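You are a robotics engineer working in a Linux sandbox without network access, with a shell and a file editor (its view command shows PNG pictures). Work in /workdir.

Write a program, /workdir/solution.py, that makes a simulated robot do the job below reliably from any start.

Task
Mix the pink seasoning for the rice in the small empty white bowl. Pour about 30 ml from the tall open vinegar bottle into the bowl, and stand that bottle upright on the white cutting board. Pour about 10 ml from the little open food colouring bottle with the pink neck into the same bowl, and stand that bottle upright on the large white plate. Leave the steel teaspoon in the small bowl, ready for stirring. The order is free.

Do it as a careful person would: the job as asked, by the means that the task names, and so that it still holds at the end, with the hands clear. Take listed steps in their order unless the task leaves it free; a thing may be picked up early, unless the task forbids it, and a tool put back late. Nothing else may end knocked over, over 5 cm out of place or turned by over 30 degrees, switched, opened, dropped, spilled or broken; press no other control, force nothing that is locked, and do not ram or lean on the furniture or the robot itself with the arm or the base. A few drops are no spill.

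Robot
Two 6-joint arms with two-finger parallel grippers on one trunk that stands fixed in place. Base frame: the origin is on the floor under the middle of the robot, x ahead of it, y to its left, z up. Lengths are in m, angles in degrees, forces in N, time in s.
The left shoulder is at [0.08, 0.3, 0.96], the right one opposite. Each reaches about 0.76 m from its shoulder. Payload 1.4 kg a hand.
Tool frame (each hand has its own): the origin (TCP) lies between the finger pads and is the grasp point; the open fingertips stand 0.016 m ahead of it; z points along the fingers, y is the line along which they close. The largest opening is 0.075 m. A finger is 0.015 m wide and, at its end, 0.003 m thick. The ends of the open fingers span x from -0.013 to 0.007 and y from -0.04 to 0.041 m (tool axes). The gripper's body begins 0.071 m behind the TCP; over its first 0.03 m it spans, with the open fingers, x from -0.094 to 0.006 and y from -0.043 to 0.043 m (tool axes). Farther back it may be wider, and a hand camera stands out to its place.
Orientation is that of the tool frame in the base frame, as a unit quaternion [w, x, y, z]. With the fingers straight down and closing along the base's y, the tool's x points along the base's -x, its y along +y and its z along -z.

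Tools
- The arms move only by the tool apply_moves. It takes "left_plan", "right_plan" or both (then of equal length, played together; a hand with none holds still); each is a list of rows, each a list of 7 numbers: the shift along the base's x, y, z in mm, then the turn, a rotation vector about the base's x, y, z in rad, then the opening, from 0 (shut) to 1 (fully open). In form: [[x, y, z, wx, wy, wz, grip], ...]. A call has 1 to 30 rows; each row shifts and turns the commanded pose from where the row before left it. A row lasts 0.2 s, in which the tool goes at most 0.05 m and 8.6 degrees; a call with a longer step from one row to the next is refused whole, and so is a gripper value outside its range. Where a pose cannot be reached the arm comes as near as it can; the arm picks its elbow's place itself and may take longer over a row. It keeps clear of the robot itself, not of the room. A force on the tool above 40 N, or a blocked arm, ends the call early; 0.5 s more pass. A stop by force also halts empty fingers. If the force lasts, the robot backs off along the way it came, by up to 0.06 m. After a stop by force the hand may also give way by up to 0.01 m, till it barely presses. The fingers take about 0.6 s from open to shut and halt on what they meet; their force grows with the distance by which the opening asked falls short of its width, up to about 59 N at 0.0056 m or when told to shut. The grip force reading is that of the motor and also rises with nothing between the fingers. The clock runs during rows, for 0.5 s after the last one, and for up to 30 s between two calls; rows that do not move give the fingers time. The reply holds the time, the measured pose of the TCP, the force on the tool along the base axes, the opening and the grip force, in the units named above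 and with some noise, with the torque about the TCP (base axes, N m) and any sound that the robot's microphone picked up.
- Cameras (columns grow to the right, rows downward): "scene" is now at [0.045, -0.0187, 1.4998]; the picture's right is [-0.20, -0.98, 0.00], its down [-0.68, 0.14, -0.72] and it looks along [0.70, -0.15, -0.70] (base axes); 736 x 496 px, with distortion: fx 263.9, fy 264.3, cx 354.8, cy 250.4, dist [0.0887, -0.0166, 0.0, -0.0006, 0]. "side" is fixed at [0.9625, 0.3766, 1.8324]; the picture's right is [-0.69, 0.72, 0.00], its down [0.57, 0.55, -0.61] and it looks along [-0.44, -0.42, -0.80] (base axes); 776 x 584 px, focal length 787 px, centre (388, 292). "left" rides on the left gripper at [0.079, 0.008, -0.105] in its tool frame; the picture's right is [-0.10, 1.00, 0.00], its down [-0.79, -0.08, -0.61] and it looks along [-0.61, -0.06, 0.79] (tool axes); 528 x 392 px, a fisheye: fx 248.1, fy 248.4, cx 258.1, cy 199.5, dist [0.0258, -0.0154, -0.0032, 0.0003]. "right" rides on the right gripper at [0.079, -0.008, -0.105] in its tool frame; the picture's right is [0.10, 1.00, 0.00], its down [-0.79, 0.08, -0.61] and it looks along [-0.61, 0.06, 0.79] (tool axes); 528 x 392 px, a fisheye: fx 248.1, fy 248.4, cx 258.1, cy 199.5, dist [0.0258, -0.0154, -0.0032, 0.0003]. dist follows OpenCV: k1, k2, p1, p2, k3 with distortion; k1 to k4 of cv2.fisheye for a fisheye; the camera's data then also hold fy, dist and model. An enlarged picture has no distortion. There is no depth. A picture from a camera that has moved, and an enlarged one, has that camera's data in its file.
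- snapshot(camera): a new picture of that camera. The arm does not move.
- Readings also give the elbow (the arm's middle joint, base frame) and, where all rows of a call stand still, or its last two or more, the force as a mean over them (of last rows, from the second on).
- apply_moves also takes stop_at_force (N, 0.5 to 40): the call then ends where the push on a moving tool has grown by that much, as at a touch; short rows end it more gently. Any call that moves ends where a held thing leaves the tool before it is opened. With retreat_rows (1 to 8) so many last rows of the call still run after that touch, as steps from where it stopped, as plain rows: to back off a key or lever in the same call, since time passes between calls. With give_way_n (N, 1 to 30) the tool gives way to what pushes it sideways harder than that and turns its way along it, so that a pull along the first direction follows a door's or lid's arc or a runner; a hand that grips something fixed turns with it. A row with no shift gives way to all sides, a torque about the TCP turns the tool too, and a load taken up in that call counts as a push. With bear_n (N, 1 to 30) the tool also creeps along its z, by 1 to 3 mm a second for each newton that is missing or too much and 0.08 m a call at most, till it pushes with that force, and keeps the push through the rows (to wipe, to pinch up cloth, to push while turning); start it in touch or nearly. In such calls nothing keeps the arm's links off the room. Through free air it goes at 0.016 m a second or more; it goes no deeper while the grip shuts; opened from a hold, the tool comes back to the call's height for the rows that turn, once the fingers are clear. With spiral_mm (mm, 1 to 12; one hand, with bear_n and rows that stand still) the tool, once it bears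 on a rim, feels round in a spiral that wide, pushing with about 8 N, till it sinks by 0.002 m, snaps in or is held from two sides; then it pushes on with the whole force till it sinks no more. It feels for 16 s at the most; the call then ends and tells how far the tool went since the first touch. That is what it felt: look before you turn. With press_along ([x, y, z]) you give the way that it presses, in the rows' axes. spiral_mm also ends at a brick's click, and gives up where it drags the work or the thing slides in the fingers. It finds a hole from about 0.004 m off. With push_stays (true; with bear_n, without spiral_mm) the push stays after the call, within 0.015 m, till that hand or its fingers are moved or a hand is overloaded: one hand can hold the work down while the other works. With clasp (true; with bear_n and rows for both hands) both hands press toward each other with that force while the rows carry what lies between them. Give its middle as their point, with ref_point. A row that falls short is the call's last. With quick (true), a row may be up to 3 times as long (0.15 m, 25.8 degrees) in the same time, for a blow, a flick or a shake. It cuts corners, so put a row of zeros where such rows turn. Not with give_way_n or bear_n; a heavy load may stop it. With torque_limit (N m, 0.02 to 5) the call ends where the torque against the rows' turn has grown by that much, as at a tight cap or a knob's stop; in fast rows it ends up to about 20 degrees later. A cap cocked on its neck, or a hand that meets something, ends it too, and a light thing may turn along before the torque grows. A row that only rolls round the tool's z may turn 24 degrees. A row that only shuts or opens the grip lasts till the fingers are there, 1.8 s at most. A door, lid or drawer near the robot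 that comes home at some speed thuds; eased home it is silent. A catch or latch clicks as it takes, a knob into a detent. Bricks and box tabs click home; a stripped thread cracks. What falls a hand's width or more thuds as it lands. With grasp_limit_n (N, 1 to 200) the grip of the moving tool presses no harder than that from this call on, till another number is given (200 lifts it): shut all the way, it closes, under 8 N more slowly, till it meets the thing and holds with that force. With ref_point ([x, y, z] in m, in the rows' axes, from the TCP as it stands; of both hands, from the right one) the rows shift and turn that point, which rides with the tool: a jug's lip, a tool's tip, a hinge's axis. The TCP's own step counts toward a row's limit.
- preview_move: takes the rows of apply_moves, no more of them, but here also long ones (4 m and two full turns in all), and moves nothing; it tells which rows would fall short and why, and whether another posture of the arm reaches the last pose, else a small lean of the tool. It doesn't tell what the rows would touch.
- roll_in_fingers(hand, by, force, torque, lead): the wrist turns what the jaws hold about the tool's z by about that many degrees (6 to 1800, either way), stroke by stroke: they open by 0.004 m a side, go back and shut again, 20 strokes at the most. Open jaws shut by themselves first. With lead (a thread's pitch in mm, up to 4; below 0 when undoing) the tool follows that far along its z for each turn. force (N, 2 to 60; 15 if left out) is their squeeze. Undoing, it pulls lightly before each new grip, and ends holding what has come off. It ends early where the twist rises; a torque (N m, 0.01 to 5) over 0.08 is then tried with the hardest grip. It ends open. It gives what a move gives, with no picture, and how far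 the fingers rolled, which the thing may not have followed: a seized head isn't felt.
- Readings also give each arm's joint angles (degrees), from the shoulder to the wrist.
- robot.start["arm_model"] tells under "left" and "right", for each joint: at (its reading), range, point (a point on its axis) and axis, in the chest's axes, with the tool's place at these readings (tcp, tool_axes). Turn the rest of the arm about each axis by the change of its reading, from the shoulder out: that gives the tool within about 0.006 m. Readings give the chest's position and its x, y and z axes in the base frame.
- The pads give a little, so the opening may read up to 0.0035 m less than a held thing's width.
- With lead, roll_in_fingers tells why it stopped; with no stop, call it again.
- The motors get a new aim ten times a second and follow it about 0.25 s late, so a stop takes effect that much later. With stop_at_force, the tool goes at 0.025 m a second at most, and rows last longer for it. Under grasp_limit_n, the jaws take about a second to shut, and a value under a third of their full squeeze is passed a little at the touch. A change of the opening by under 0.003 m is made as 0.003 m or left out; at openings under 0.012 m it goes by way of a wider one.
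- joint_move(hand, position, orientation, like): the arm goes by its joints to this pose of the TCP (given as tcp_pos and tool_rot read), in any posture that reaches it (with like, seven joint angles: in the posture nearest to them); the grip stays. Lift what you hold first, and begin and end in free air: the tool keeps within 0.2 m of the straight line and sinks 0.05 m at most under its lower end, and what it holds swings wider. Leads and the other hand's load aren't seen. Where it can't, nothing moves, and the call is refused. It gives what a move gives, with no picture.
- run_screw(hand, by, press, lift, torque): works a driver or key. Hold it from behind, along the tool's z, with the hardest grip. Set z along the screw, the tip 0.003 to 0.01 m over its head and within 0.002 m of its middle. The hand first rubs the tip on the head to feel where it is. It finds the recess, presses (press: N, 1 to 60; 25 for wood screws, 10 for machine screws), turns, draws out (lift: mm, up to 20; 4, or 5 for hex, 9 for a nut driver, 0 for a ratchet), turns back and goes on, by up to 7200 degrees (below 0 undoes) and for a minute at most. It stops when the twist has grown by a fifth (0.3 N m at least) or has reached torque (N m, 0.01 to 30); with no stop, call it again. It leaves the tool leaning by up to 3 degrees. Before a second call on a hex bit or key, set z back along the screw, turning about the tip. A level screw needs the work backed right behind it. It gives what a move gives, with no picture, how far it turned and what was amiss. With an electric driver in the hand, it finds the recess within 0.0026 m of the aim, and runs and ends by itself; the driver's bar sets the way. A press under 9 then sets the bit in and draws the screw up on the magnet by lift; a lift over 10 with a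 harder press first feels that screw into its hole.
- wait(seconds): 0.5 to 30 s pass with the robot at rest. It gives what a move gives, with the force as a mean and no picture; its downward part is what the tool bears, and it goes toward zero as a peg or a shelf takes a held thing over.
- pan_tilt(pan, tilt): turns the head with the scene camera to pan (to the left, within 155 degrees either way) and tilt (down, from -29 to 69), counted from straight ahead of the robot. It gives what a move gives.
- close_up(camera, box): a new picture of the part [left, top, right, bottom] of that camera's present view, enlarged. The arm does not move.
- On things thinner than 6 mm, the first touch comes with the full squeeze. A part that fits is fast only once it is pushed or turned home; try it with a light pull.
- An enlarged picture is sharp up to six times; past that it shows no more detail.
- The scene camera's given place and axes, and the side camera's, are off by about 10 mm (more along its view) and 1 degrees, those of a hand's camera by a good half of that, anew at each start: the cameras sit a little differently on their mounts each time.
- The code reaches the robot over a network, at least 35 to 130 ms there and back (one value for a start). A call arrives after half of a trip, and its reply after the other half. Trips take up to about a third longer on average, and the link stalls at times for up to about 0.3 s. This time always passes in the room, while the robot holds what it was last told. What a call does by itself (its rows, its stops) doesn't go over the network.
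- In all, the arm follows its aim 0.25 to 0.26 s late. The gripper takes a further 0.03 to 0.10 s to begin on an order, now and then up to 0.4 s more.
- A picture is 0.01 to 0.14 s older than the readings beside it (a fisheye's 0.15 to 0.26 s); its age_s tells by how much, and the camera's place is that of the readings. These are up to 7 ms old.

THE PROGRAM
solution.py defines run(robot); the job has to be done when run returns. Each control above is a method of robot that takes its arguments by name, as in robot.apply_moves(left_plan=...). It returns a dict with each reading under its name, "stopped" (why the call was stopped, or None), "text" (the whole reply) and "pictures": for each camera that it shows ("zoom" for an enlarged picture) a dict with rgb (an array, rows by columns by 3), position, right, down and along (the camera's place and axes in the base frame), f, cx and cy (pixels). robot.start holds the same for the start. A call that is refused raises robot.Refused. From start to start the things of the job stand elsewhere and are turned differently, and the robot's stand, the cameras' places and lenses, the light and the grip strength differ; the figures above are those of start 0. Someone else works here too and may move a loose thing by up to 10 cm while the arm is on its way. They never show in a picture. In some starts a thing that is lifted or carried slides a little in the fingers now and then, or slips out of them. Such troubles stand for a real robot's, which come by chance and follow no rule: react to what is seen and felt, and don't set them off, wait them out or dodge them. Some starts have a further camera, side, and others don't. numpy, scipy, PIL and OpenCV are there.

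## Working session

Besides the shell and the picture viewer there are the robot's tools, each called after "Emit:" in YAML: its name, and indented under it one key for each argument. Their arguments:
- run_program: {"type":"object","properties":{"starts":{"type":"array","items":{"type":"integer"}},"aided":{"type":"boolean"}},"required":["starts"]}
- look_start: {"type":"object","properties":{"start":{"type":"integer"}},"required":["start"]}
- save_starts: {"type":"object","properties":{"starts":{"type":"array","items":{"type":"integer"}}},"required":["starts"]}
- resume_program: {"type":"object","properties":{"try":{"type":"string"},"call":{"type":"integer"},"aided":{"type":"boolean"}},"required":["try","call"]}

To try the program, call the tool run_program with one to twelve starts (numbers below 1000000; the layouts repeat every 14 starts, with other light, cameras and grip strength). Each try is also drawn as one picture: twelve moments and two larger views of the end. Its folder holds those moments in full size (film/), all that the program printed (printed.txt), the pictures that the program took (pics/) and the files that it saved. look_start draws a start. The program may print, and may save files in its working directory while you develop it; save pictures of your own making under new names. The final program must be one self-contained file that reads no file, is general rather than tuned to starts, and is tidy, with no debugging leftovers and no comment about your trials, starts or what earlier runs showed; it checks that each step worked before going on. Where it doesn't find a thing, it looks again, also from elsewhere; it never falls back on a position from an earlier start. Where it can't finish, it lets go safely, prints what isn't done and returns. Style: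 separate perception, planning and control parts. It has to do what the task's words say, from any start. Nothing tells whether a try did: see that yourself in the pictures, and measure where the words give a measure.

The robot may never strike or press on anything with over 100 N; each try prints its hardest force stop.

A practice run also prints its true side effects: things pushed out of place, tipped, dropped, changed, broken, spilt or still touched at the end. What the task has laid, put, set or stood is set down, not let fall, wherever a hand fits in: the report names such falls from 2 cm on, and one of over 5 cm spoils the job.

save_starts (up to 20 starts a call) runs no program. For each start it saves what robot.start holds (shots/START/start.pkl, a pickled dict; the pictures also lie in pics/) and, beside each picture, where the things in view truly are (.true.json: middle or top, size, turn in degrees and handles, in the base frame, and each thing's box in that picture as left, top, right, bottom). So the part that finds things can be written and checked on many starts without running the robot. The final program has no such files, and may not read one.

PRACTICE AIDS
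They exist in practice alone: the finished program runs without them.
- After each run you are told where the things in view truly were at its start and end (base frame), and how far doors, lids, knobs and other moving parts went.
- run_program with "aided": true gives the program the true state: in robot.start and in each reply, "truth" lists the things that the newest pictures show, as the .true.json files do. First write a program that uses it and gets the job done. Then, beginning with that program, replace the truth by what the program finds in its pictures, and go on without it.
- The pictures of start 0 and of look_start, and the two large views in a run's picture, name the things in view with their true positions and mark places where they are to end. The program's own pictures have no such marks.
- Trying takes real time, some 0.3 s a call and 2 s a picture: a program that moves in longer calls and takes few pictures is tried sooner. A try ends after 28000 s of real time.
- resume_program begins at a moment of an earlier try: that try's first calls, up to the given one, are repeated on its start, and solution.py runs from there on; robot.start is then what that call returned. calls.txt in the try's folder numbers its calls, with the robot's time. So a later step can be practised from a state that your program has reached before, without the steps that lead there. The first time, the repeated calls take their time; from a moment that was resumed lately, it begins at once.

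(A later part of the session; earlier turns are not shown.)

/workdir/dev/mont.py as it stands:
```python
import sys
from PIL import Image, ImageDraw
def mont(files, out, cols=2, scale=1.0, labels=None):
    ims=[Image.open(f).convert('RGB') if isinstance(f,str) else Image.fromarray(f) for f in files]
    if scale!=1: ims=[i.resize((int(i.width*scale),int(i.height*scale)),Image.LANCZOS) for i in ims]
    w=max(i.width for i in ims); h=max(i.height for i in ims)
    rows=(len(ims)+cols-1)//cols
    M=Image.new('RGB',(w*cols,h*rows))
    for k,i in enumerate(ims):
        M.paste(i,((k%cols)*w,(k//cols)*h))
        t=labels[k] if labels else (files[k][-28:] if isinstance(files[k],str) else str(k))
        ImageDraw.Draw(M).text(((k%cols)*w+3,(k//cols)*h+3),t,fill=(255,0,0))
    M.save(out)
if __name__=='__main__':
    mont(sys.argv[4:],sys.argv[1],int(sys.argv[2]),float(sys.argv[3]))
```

View /workdir/view/a.png

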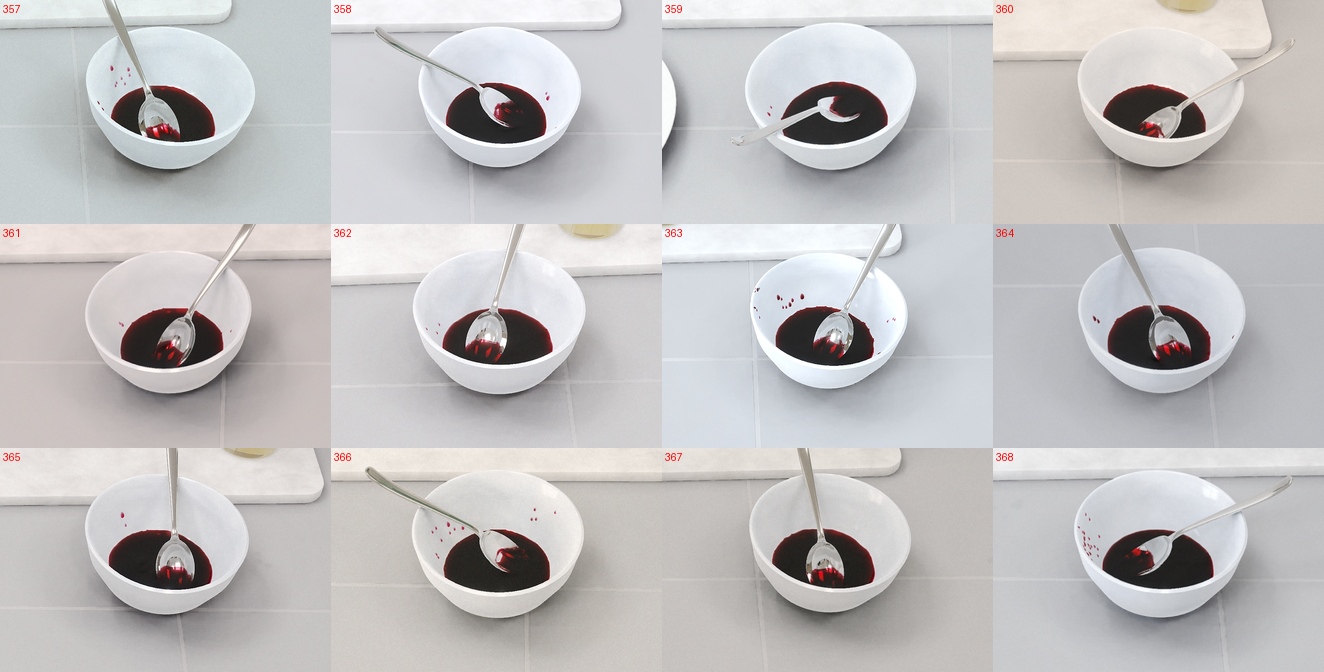

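View /workdir/view/b.png

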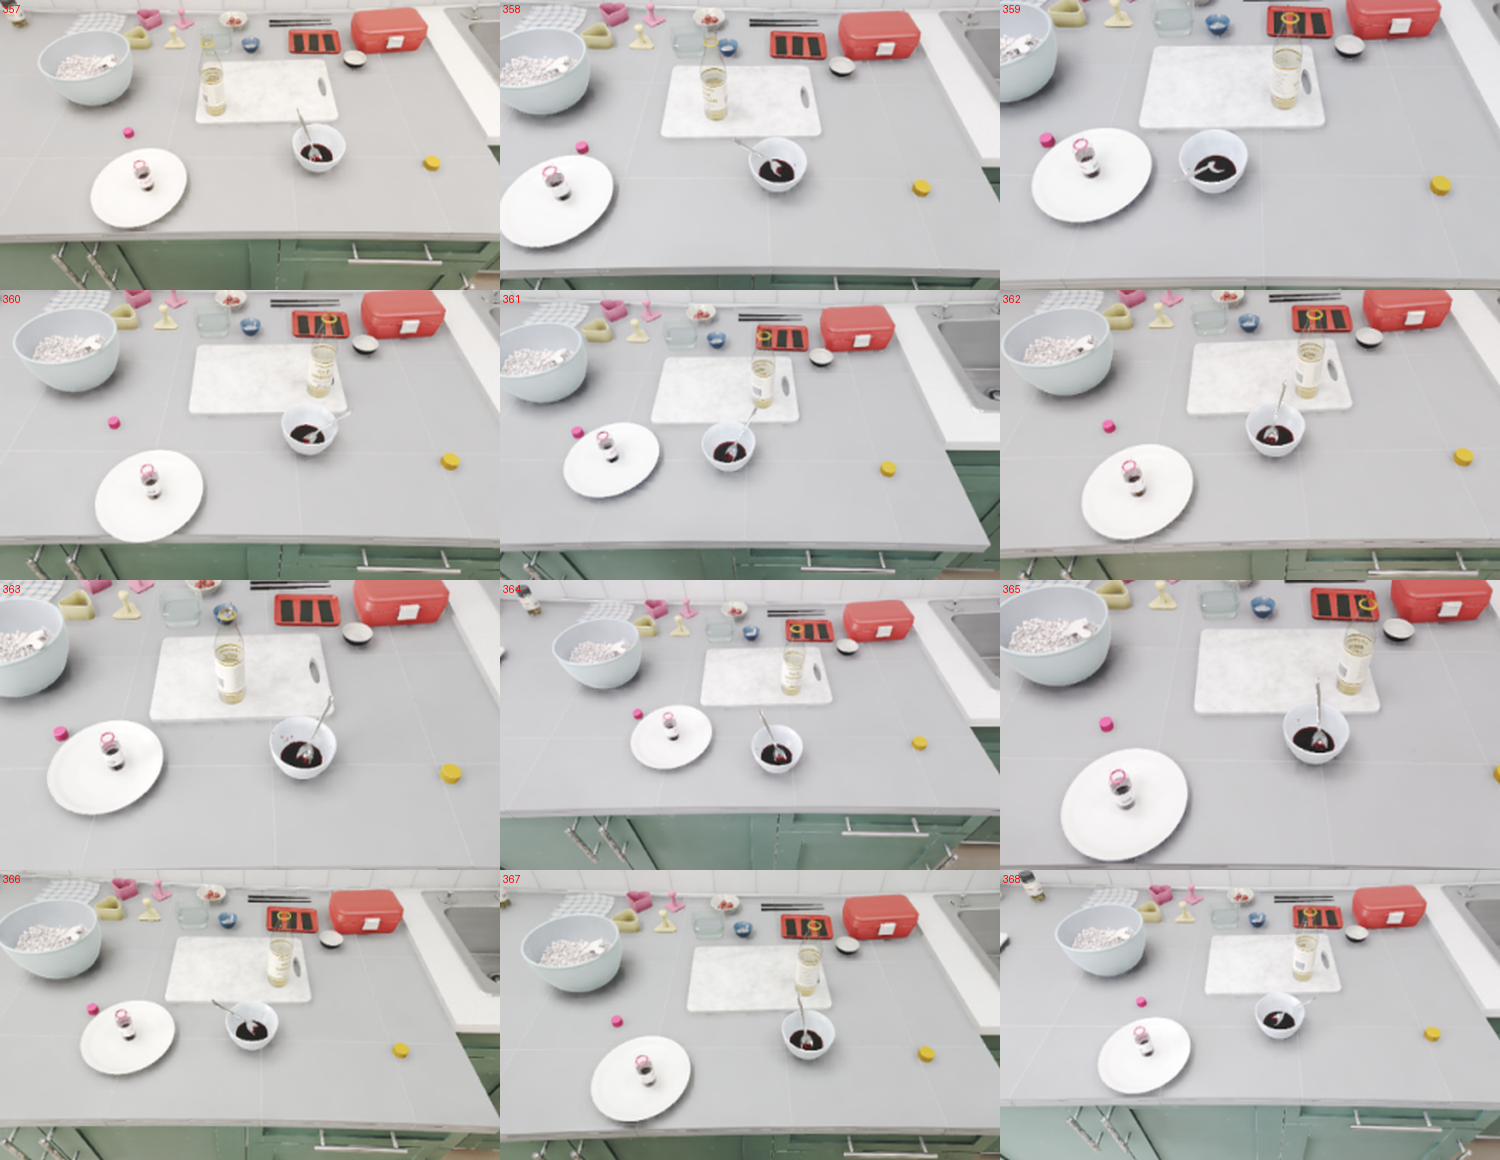

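```bash
cd /workdir; ls; cat dev/ends.py | head -40; ls -d */*075* *075* 2>/dev/null | head -30
```

```text
dev
pics
runs
shots
solution.py
start0
view
import glob,sys
from mont import mont
from PIL import Image
import numpy as np
R=sorted(glob.glob(f'/workdir/runs/{sys.argv[1]}_*'))
ims=[]
for r in R:
    im=Image.open(sorted(glob.glob(r+'/film/*.png'))[-1]).convert('RGB')
    w,h=im.size
    ims.append(np.array(im.crop((int(w*.2),int(h*.25),int(w*.75),int(h*.72))).resize((500,290),Image.LANCZOS)))
mont(ims,'../view/b.png',3,1,[r[-3:] for r in R])
runs/075_start357
runs/075_start358
runs/075_start359
runs/075_start360
runs/075_start361
runs/075_start362
runs/075_start363
runs/075_start364
runs/075_start365
runs/075_start366
runs/075_start367
runs/075_start368
```

```bash
cd /workdir/runs; for s in 357 365 363; do echo "== $s"; cut -c1-220 075_start$s/printed.txt | tail -30; grep -n -i -B2 -A2 "left the tool" 075_start$s/calls.txt | cut -c1-260; ls 075_start$s; done; echo; grep -l -i "left the tool" 07[345]_*/calls.txt 07[345]_*/printed.txt
```

```text
== 357
Trying again: the right arm has stopped in row 10 (right hand): the held thing left the tool; the commanded pose is now the measured one
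Trying again: the fingers have missed the spoon
Trying again: the fingers have missed the spoon
Trying again: the fingers have missed the spoon
Trying again: the fingers have missed the spoon
Done: 9.0 of 10 ml colouring poured
Done: colouring bottle on the plate
Done: 28.2 of 30 ml vinegar poured
Done: vinegar bottle on the board
Done: spoon in the bowl
Done: 38.9 ml of the mix kept in the bowl
calls.txt
film
film.png
pics
printed.txt
solution.py
== 365
Trying again: the right arm has stopped in row 9 (right hand): the held thing left the tool; the commanded pose is now the measured one
Done: 10.2 of 10 ml colouring poured
Done: colouring bottle on the plate
Done: 31.8 of 30 ml vinegar poured
Done: vinegar bottle on the board
Done: spoon in the bowl
Done: 42.8 ml of the mix kept in the bowl
calls.txt
film
film.png
pics
printed.txt
solution.py
== 363
Trying again: the fingers have missed the spoon
Trying again: the fingers have missed the spoon
Done: 9.9 of 10 ml colouring poured
Done: colouring bottle on the plate
Done: 29.6 of 30 ml vinegar poured
Done: vinegar bottle on the board
Done: spoon in the bowl
Done: 41.4 ml of the mix kept in the bowl
calls.txt
film
film.png
pics
printed.txt
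solution.py

075_start357/printed.txt
075_start365/printed.txt
```

```bash
cd /workdir/runs; for s in 357 365; do echo "== $s"; wc -l 075_start$s/calls.txt; tail -110 075_start$s/calls.txt | cut -c1-150 | grep -n -i -E "stop|held" ; done; tail -5 075_start365/calls.txt | cut -c1-250; grep -h "Trying" 07[345]_*/printed.txt | cut -c1-120 | sort | uniq -c
```

```text
== 357
505 075_start357/calls.txt
== 365
277 075_start365/calls.txt
273 437.3 s apply_moves
274 437.4 s close_up
275 437.4 s close_up
276 443.5 s close_up
277 443.6 s close_up
      1 Trying again: the bowl is not in clear view
      1 Trying again: the bowl is not seen where it was
      3 Trying again: the colouring is not quite where it was expected
      6 Trying again: the fingers have missed the spoon
      1 Trying again: the right arm has stopped in row 10 (right hand): the held thing left the tool; the commanded pose is now 
      1 Trying again: the right arm has stopped in row 9 (right hand): the held thing left the tool; the commanded pose is now t
      4 Trying again: the spoon has gone from under the hand
      1 Trying again: the spoon is not quite where it was expected
      1 Trying again: the vinegar is not quite where it was expected
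```

View /workdir/runs/075_start365/film.png

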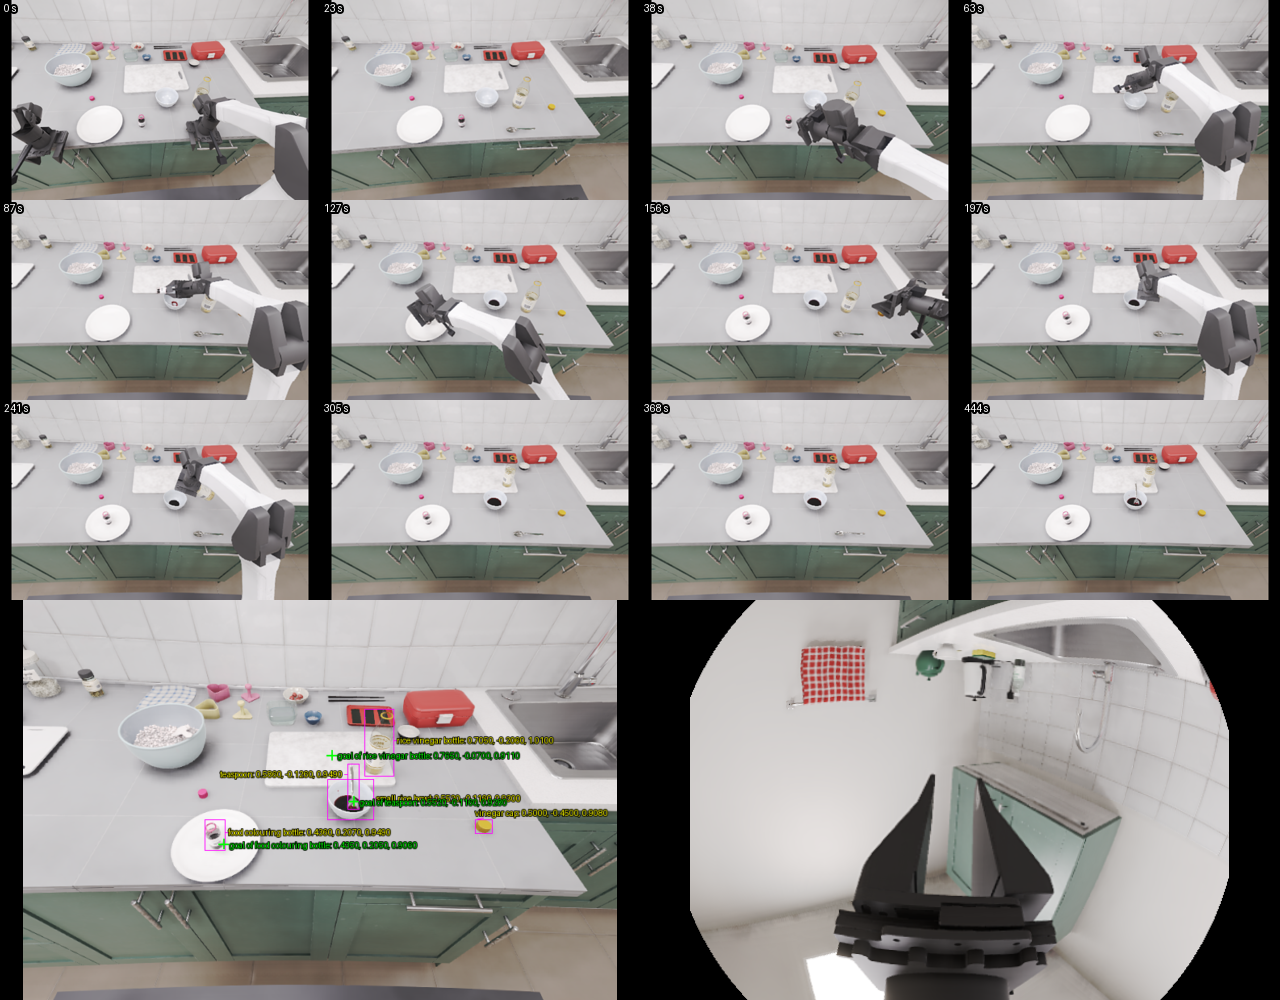

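View /workdir/runs/075_start357/film.png

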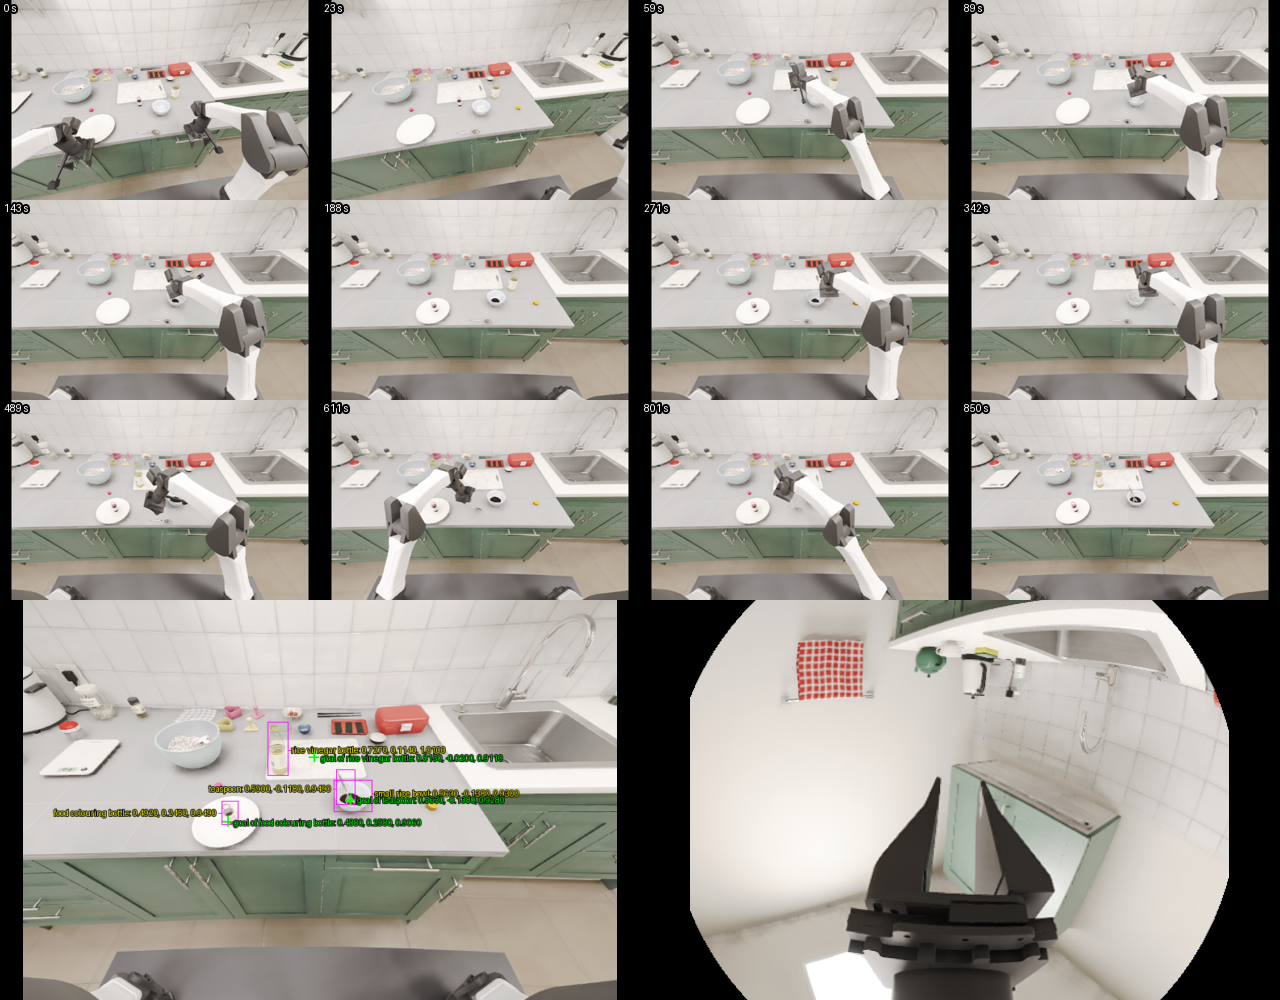

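```bash
cd /workdir/runs; for s in 365 357 364; do echo "== $s"; awk '{n=$4; if(n!=p){if(p!="")printf "%s x%d (%s s); ",p,c,t; c=0; t=$2; p=n} c++} END{printf "%s x%d (%s s)\n",p,c,t}' 075_start$s/calls.txt | tr ';' '\n' | grep -E "pan_tilt|joint_move" | tr '\n' ';'; echo; done; ls 075_start365/pics | grep -c png; ls 075_start365/pics | grep png | tail -70 | tr '\n' ' '; cmp /workdir/solution.py 075_start365/solution.py && echo same
```

```text
== 365
 pan_tilt x1 (23.9 s);
== 357
 pan_tilt x1 (24.3 s);
== 364
 pan_tilt x1 (24.8 s);
113
110_zoom.png 111_zoom.png 112_zoom.png 114_zoom.png 116_zoom.png 122_zoom.png 125_zoom.png 127_zoom.png 131_zoom.png 138_zoom.png 139_zoom.png 141_zoom.png 145_zoom.png 148_zoom.png 149_zoom.png 153_zoom.png 154_zoom.png 157_zoom.png 158_zoom.png 162_zoom.png 163_right.png 166_zoom.png 167_right.png 171_zoom.png 172_right.png 175_zoom.png 178_zoom.png 179_right.png 182_zoom.png 184_zoom.png 185_right.png 189_zoom.png 191_zoom.png 192_right.png 195_zoom.png 198_zoom.png 199_right.png 202_zoom.png 204_zoom.png 205_right.png 210_zoom.png 211_right.png 216_right.png 221_zoom.png 222_zoom.png 223_zoom.png 224_zoom.png 226_zoom.png 227_zoom.png 228_zoom.png 229_zoom.png 230_zoom.png 237_zoom.png 241_right.png 250_zoom.png 254_right.png 265_zoom.png 266_zoom.png 267_zoom.png 268_zoom.png 269_zoom.png 274_zoom.png 278_right.png 287_zoom.png 291_right.png 303_zoom.png 311_zoom.png 312_zoom.png 313_zoom.png 314_zoom.png same
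```

```bash
cd /workdir/runs; ls 075_start357/pics | grep png | tail -95 | tr '\n' ' '
```

```text
242_zoom.png 243_zoom.png 246_zoom.png 248_zoom.png 249_zoom.png 253_zoom.png 255_zoom.png 259_zoom.png 263_zoom.png 264_zoom.png 265_zoom.png 267_zoom.png 271_zoom.png 272_zoom.png 273_zoom.png 276_zoom.png 278_zoom.png 280_left.png 287_left.png 289_zoom.png 290_left.png 293_left.png 298_zoom.png 299_zoom.png 300_zoom.png 301_zoom.png 303_zoom.png 304_zoom.png 305_zoom.png 306_zoom.png 307_zoom.png 314_zoom.png 315_zoom.png 316_zoom.png 321_right.png 331_zoom.png 335_right.png 345_zoom.png 346_zoom.png 347_zoom.png 349_zoom.png 350_zoom.png 355_zoom.png 356_zoom.png 357_zoom.png 362_left.png 371_zoom.png 373_zoom.png 374_zoom.png 375_zoom.png 380_left.png 389_zoom.png 390_zoom.png 391_zoom.png 393_zoom.png 394_zoom.png 400_zoom.png 404_left.png 412_zoom.png 416_left.png 426_zoom.png 427_zoom.png 428_zoom.png 429_zoom.png 430_zoom.png 433_right.png 439_zoom.png 444_left.png 452_zoom.png 458_left.png 467_zoom.png 468_zoom.png 469_zoom.png 470_zoom.png 471_zoom.png 473_right.png 480_zoom.png 485_left.png 491_zoom.png 496_left.png 507_zoom.png 508_zoom.png 509_zoom.png 510_zoom.png 511_zoom.png 513_right.png 520_zoom.png 526_right.png 533_zoom.png 536_right.png 543_zoom.png 550_zoom.png 551_zoom.png 552_zoom.png 554_zoom.png 
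```

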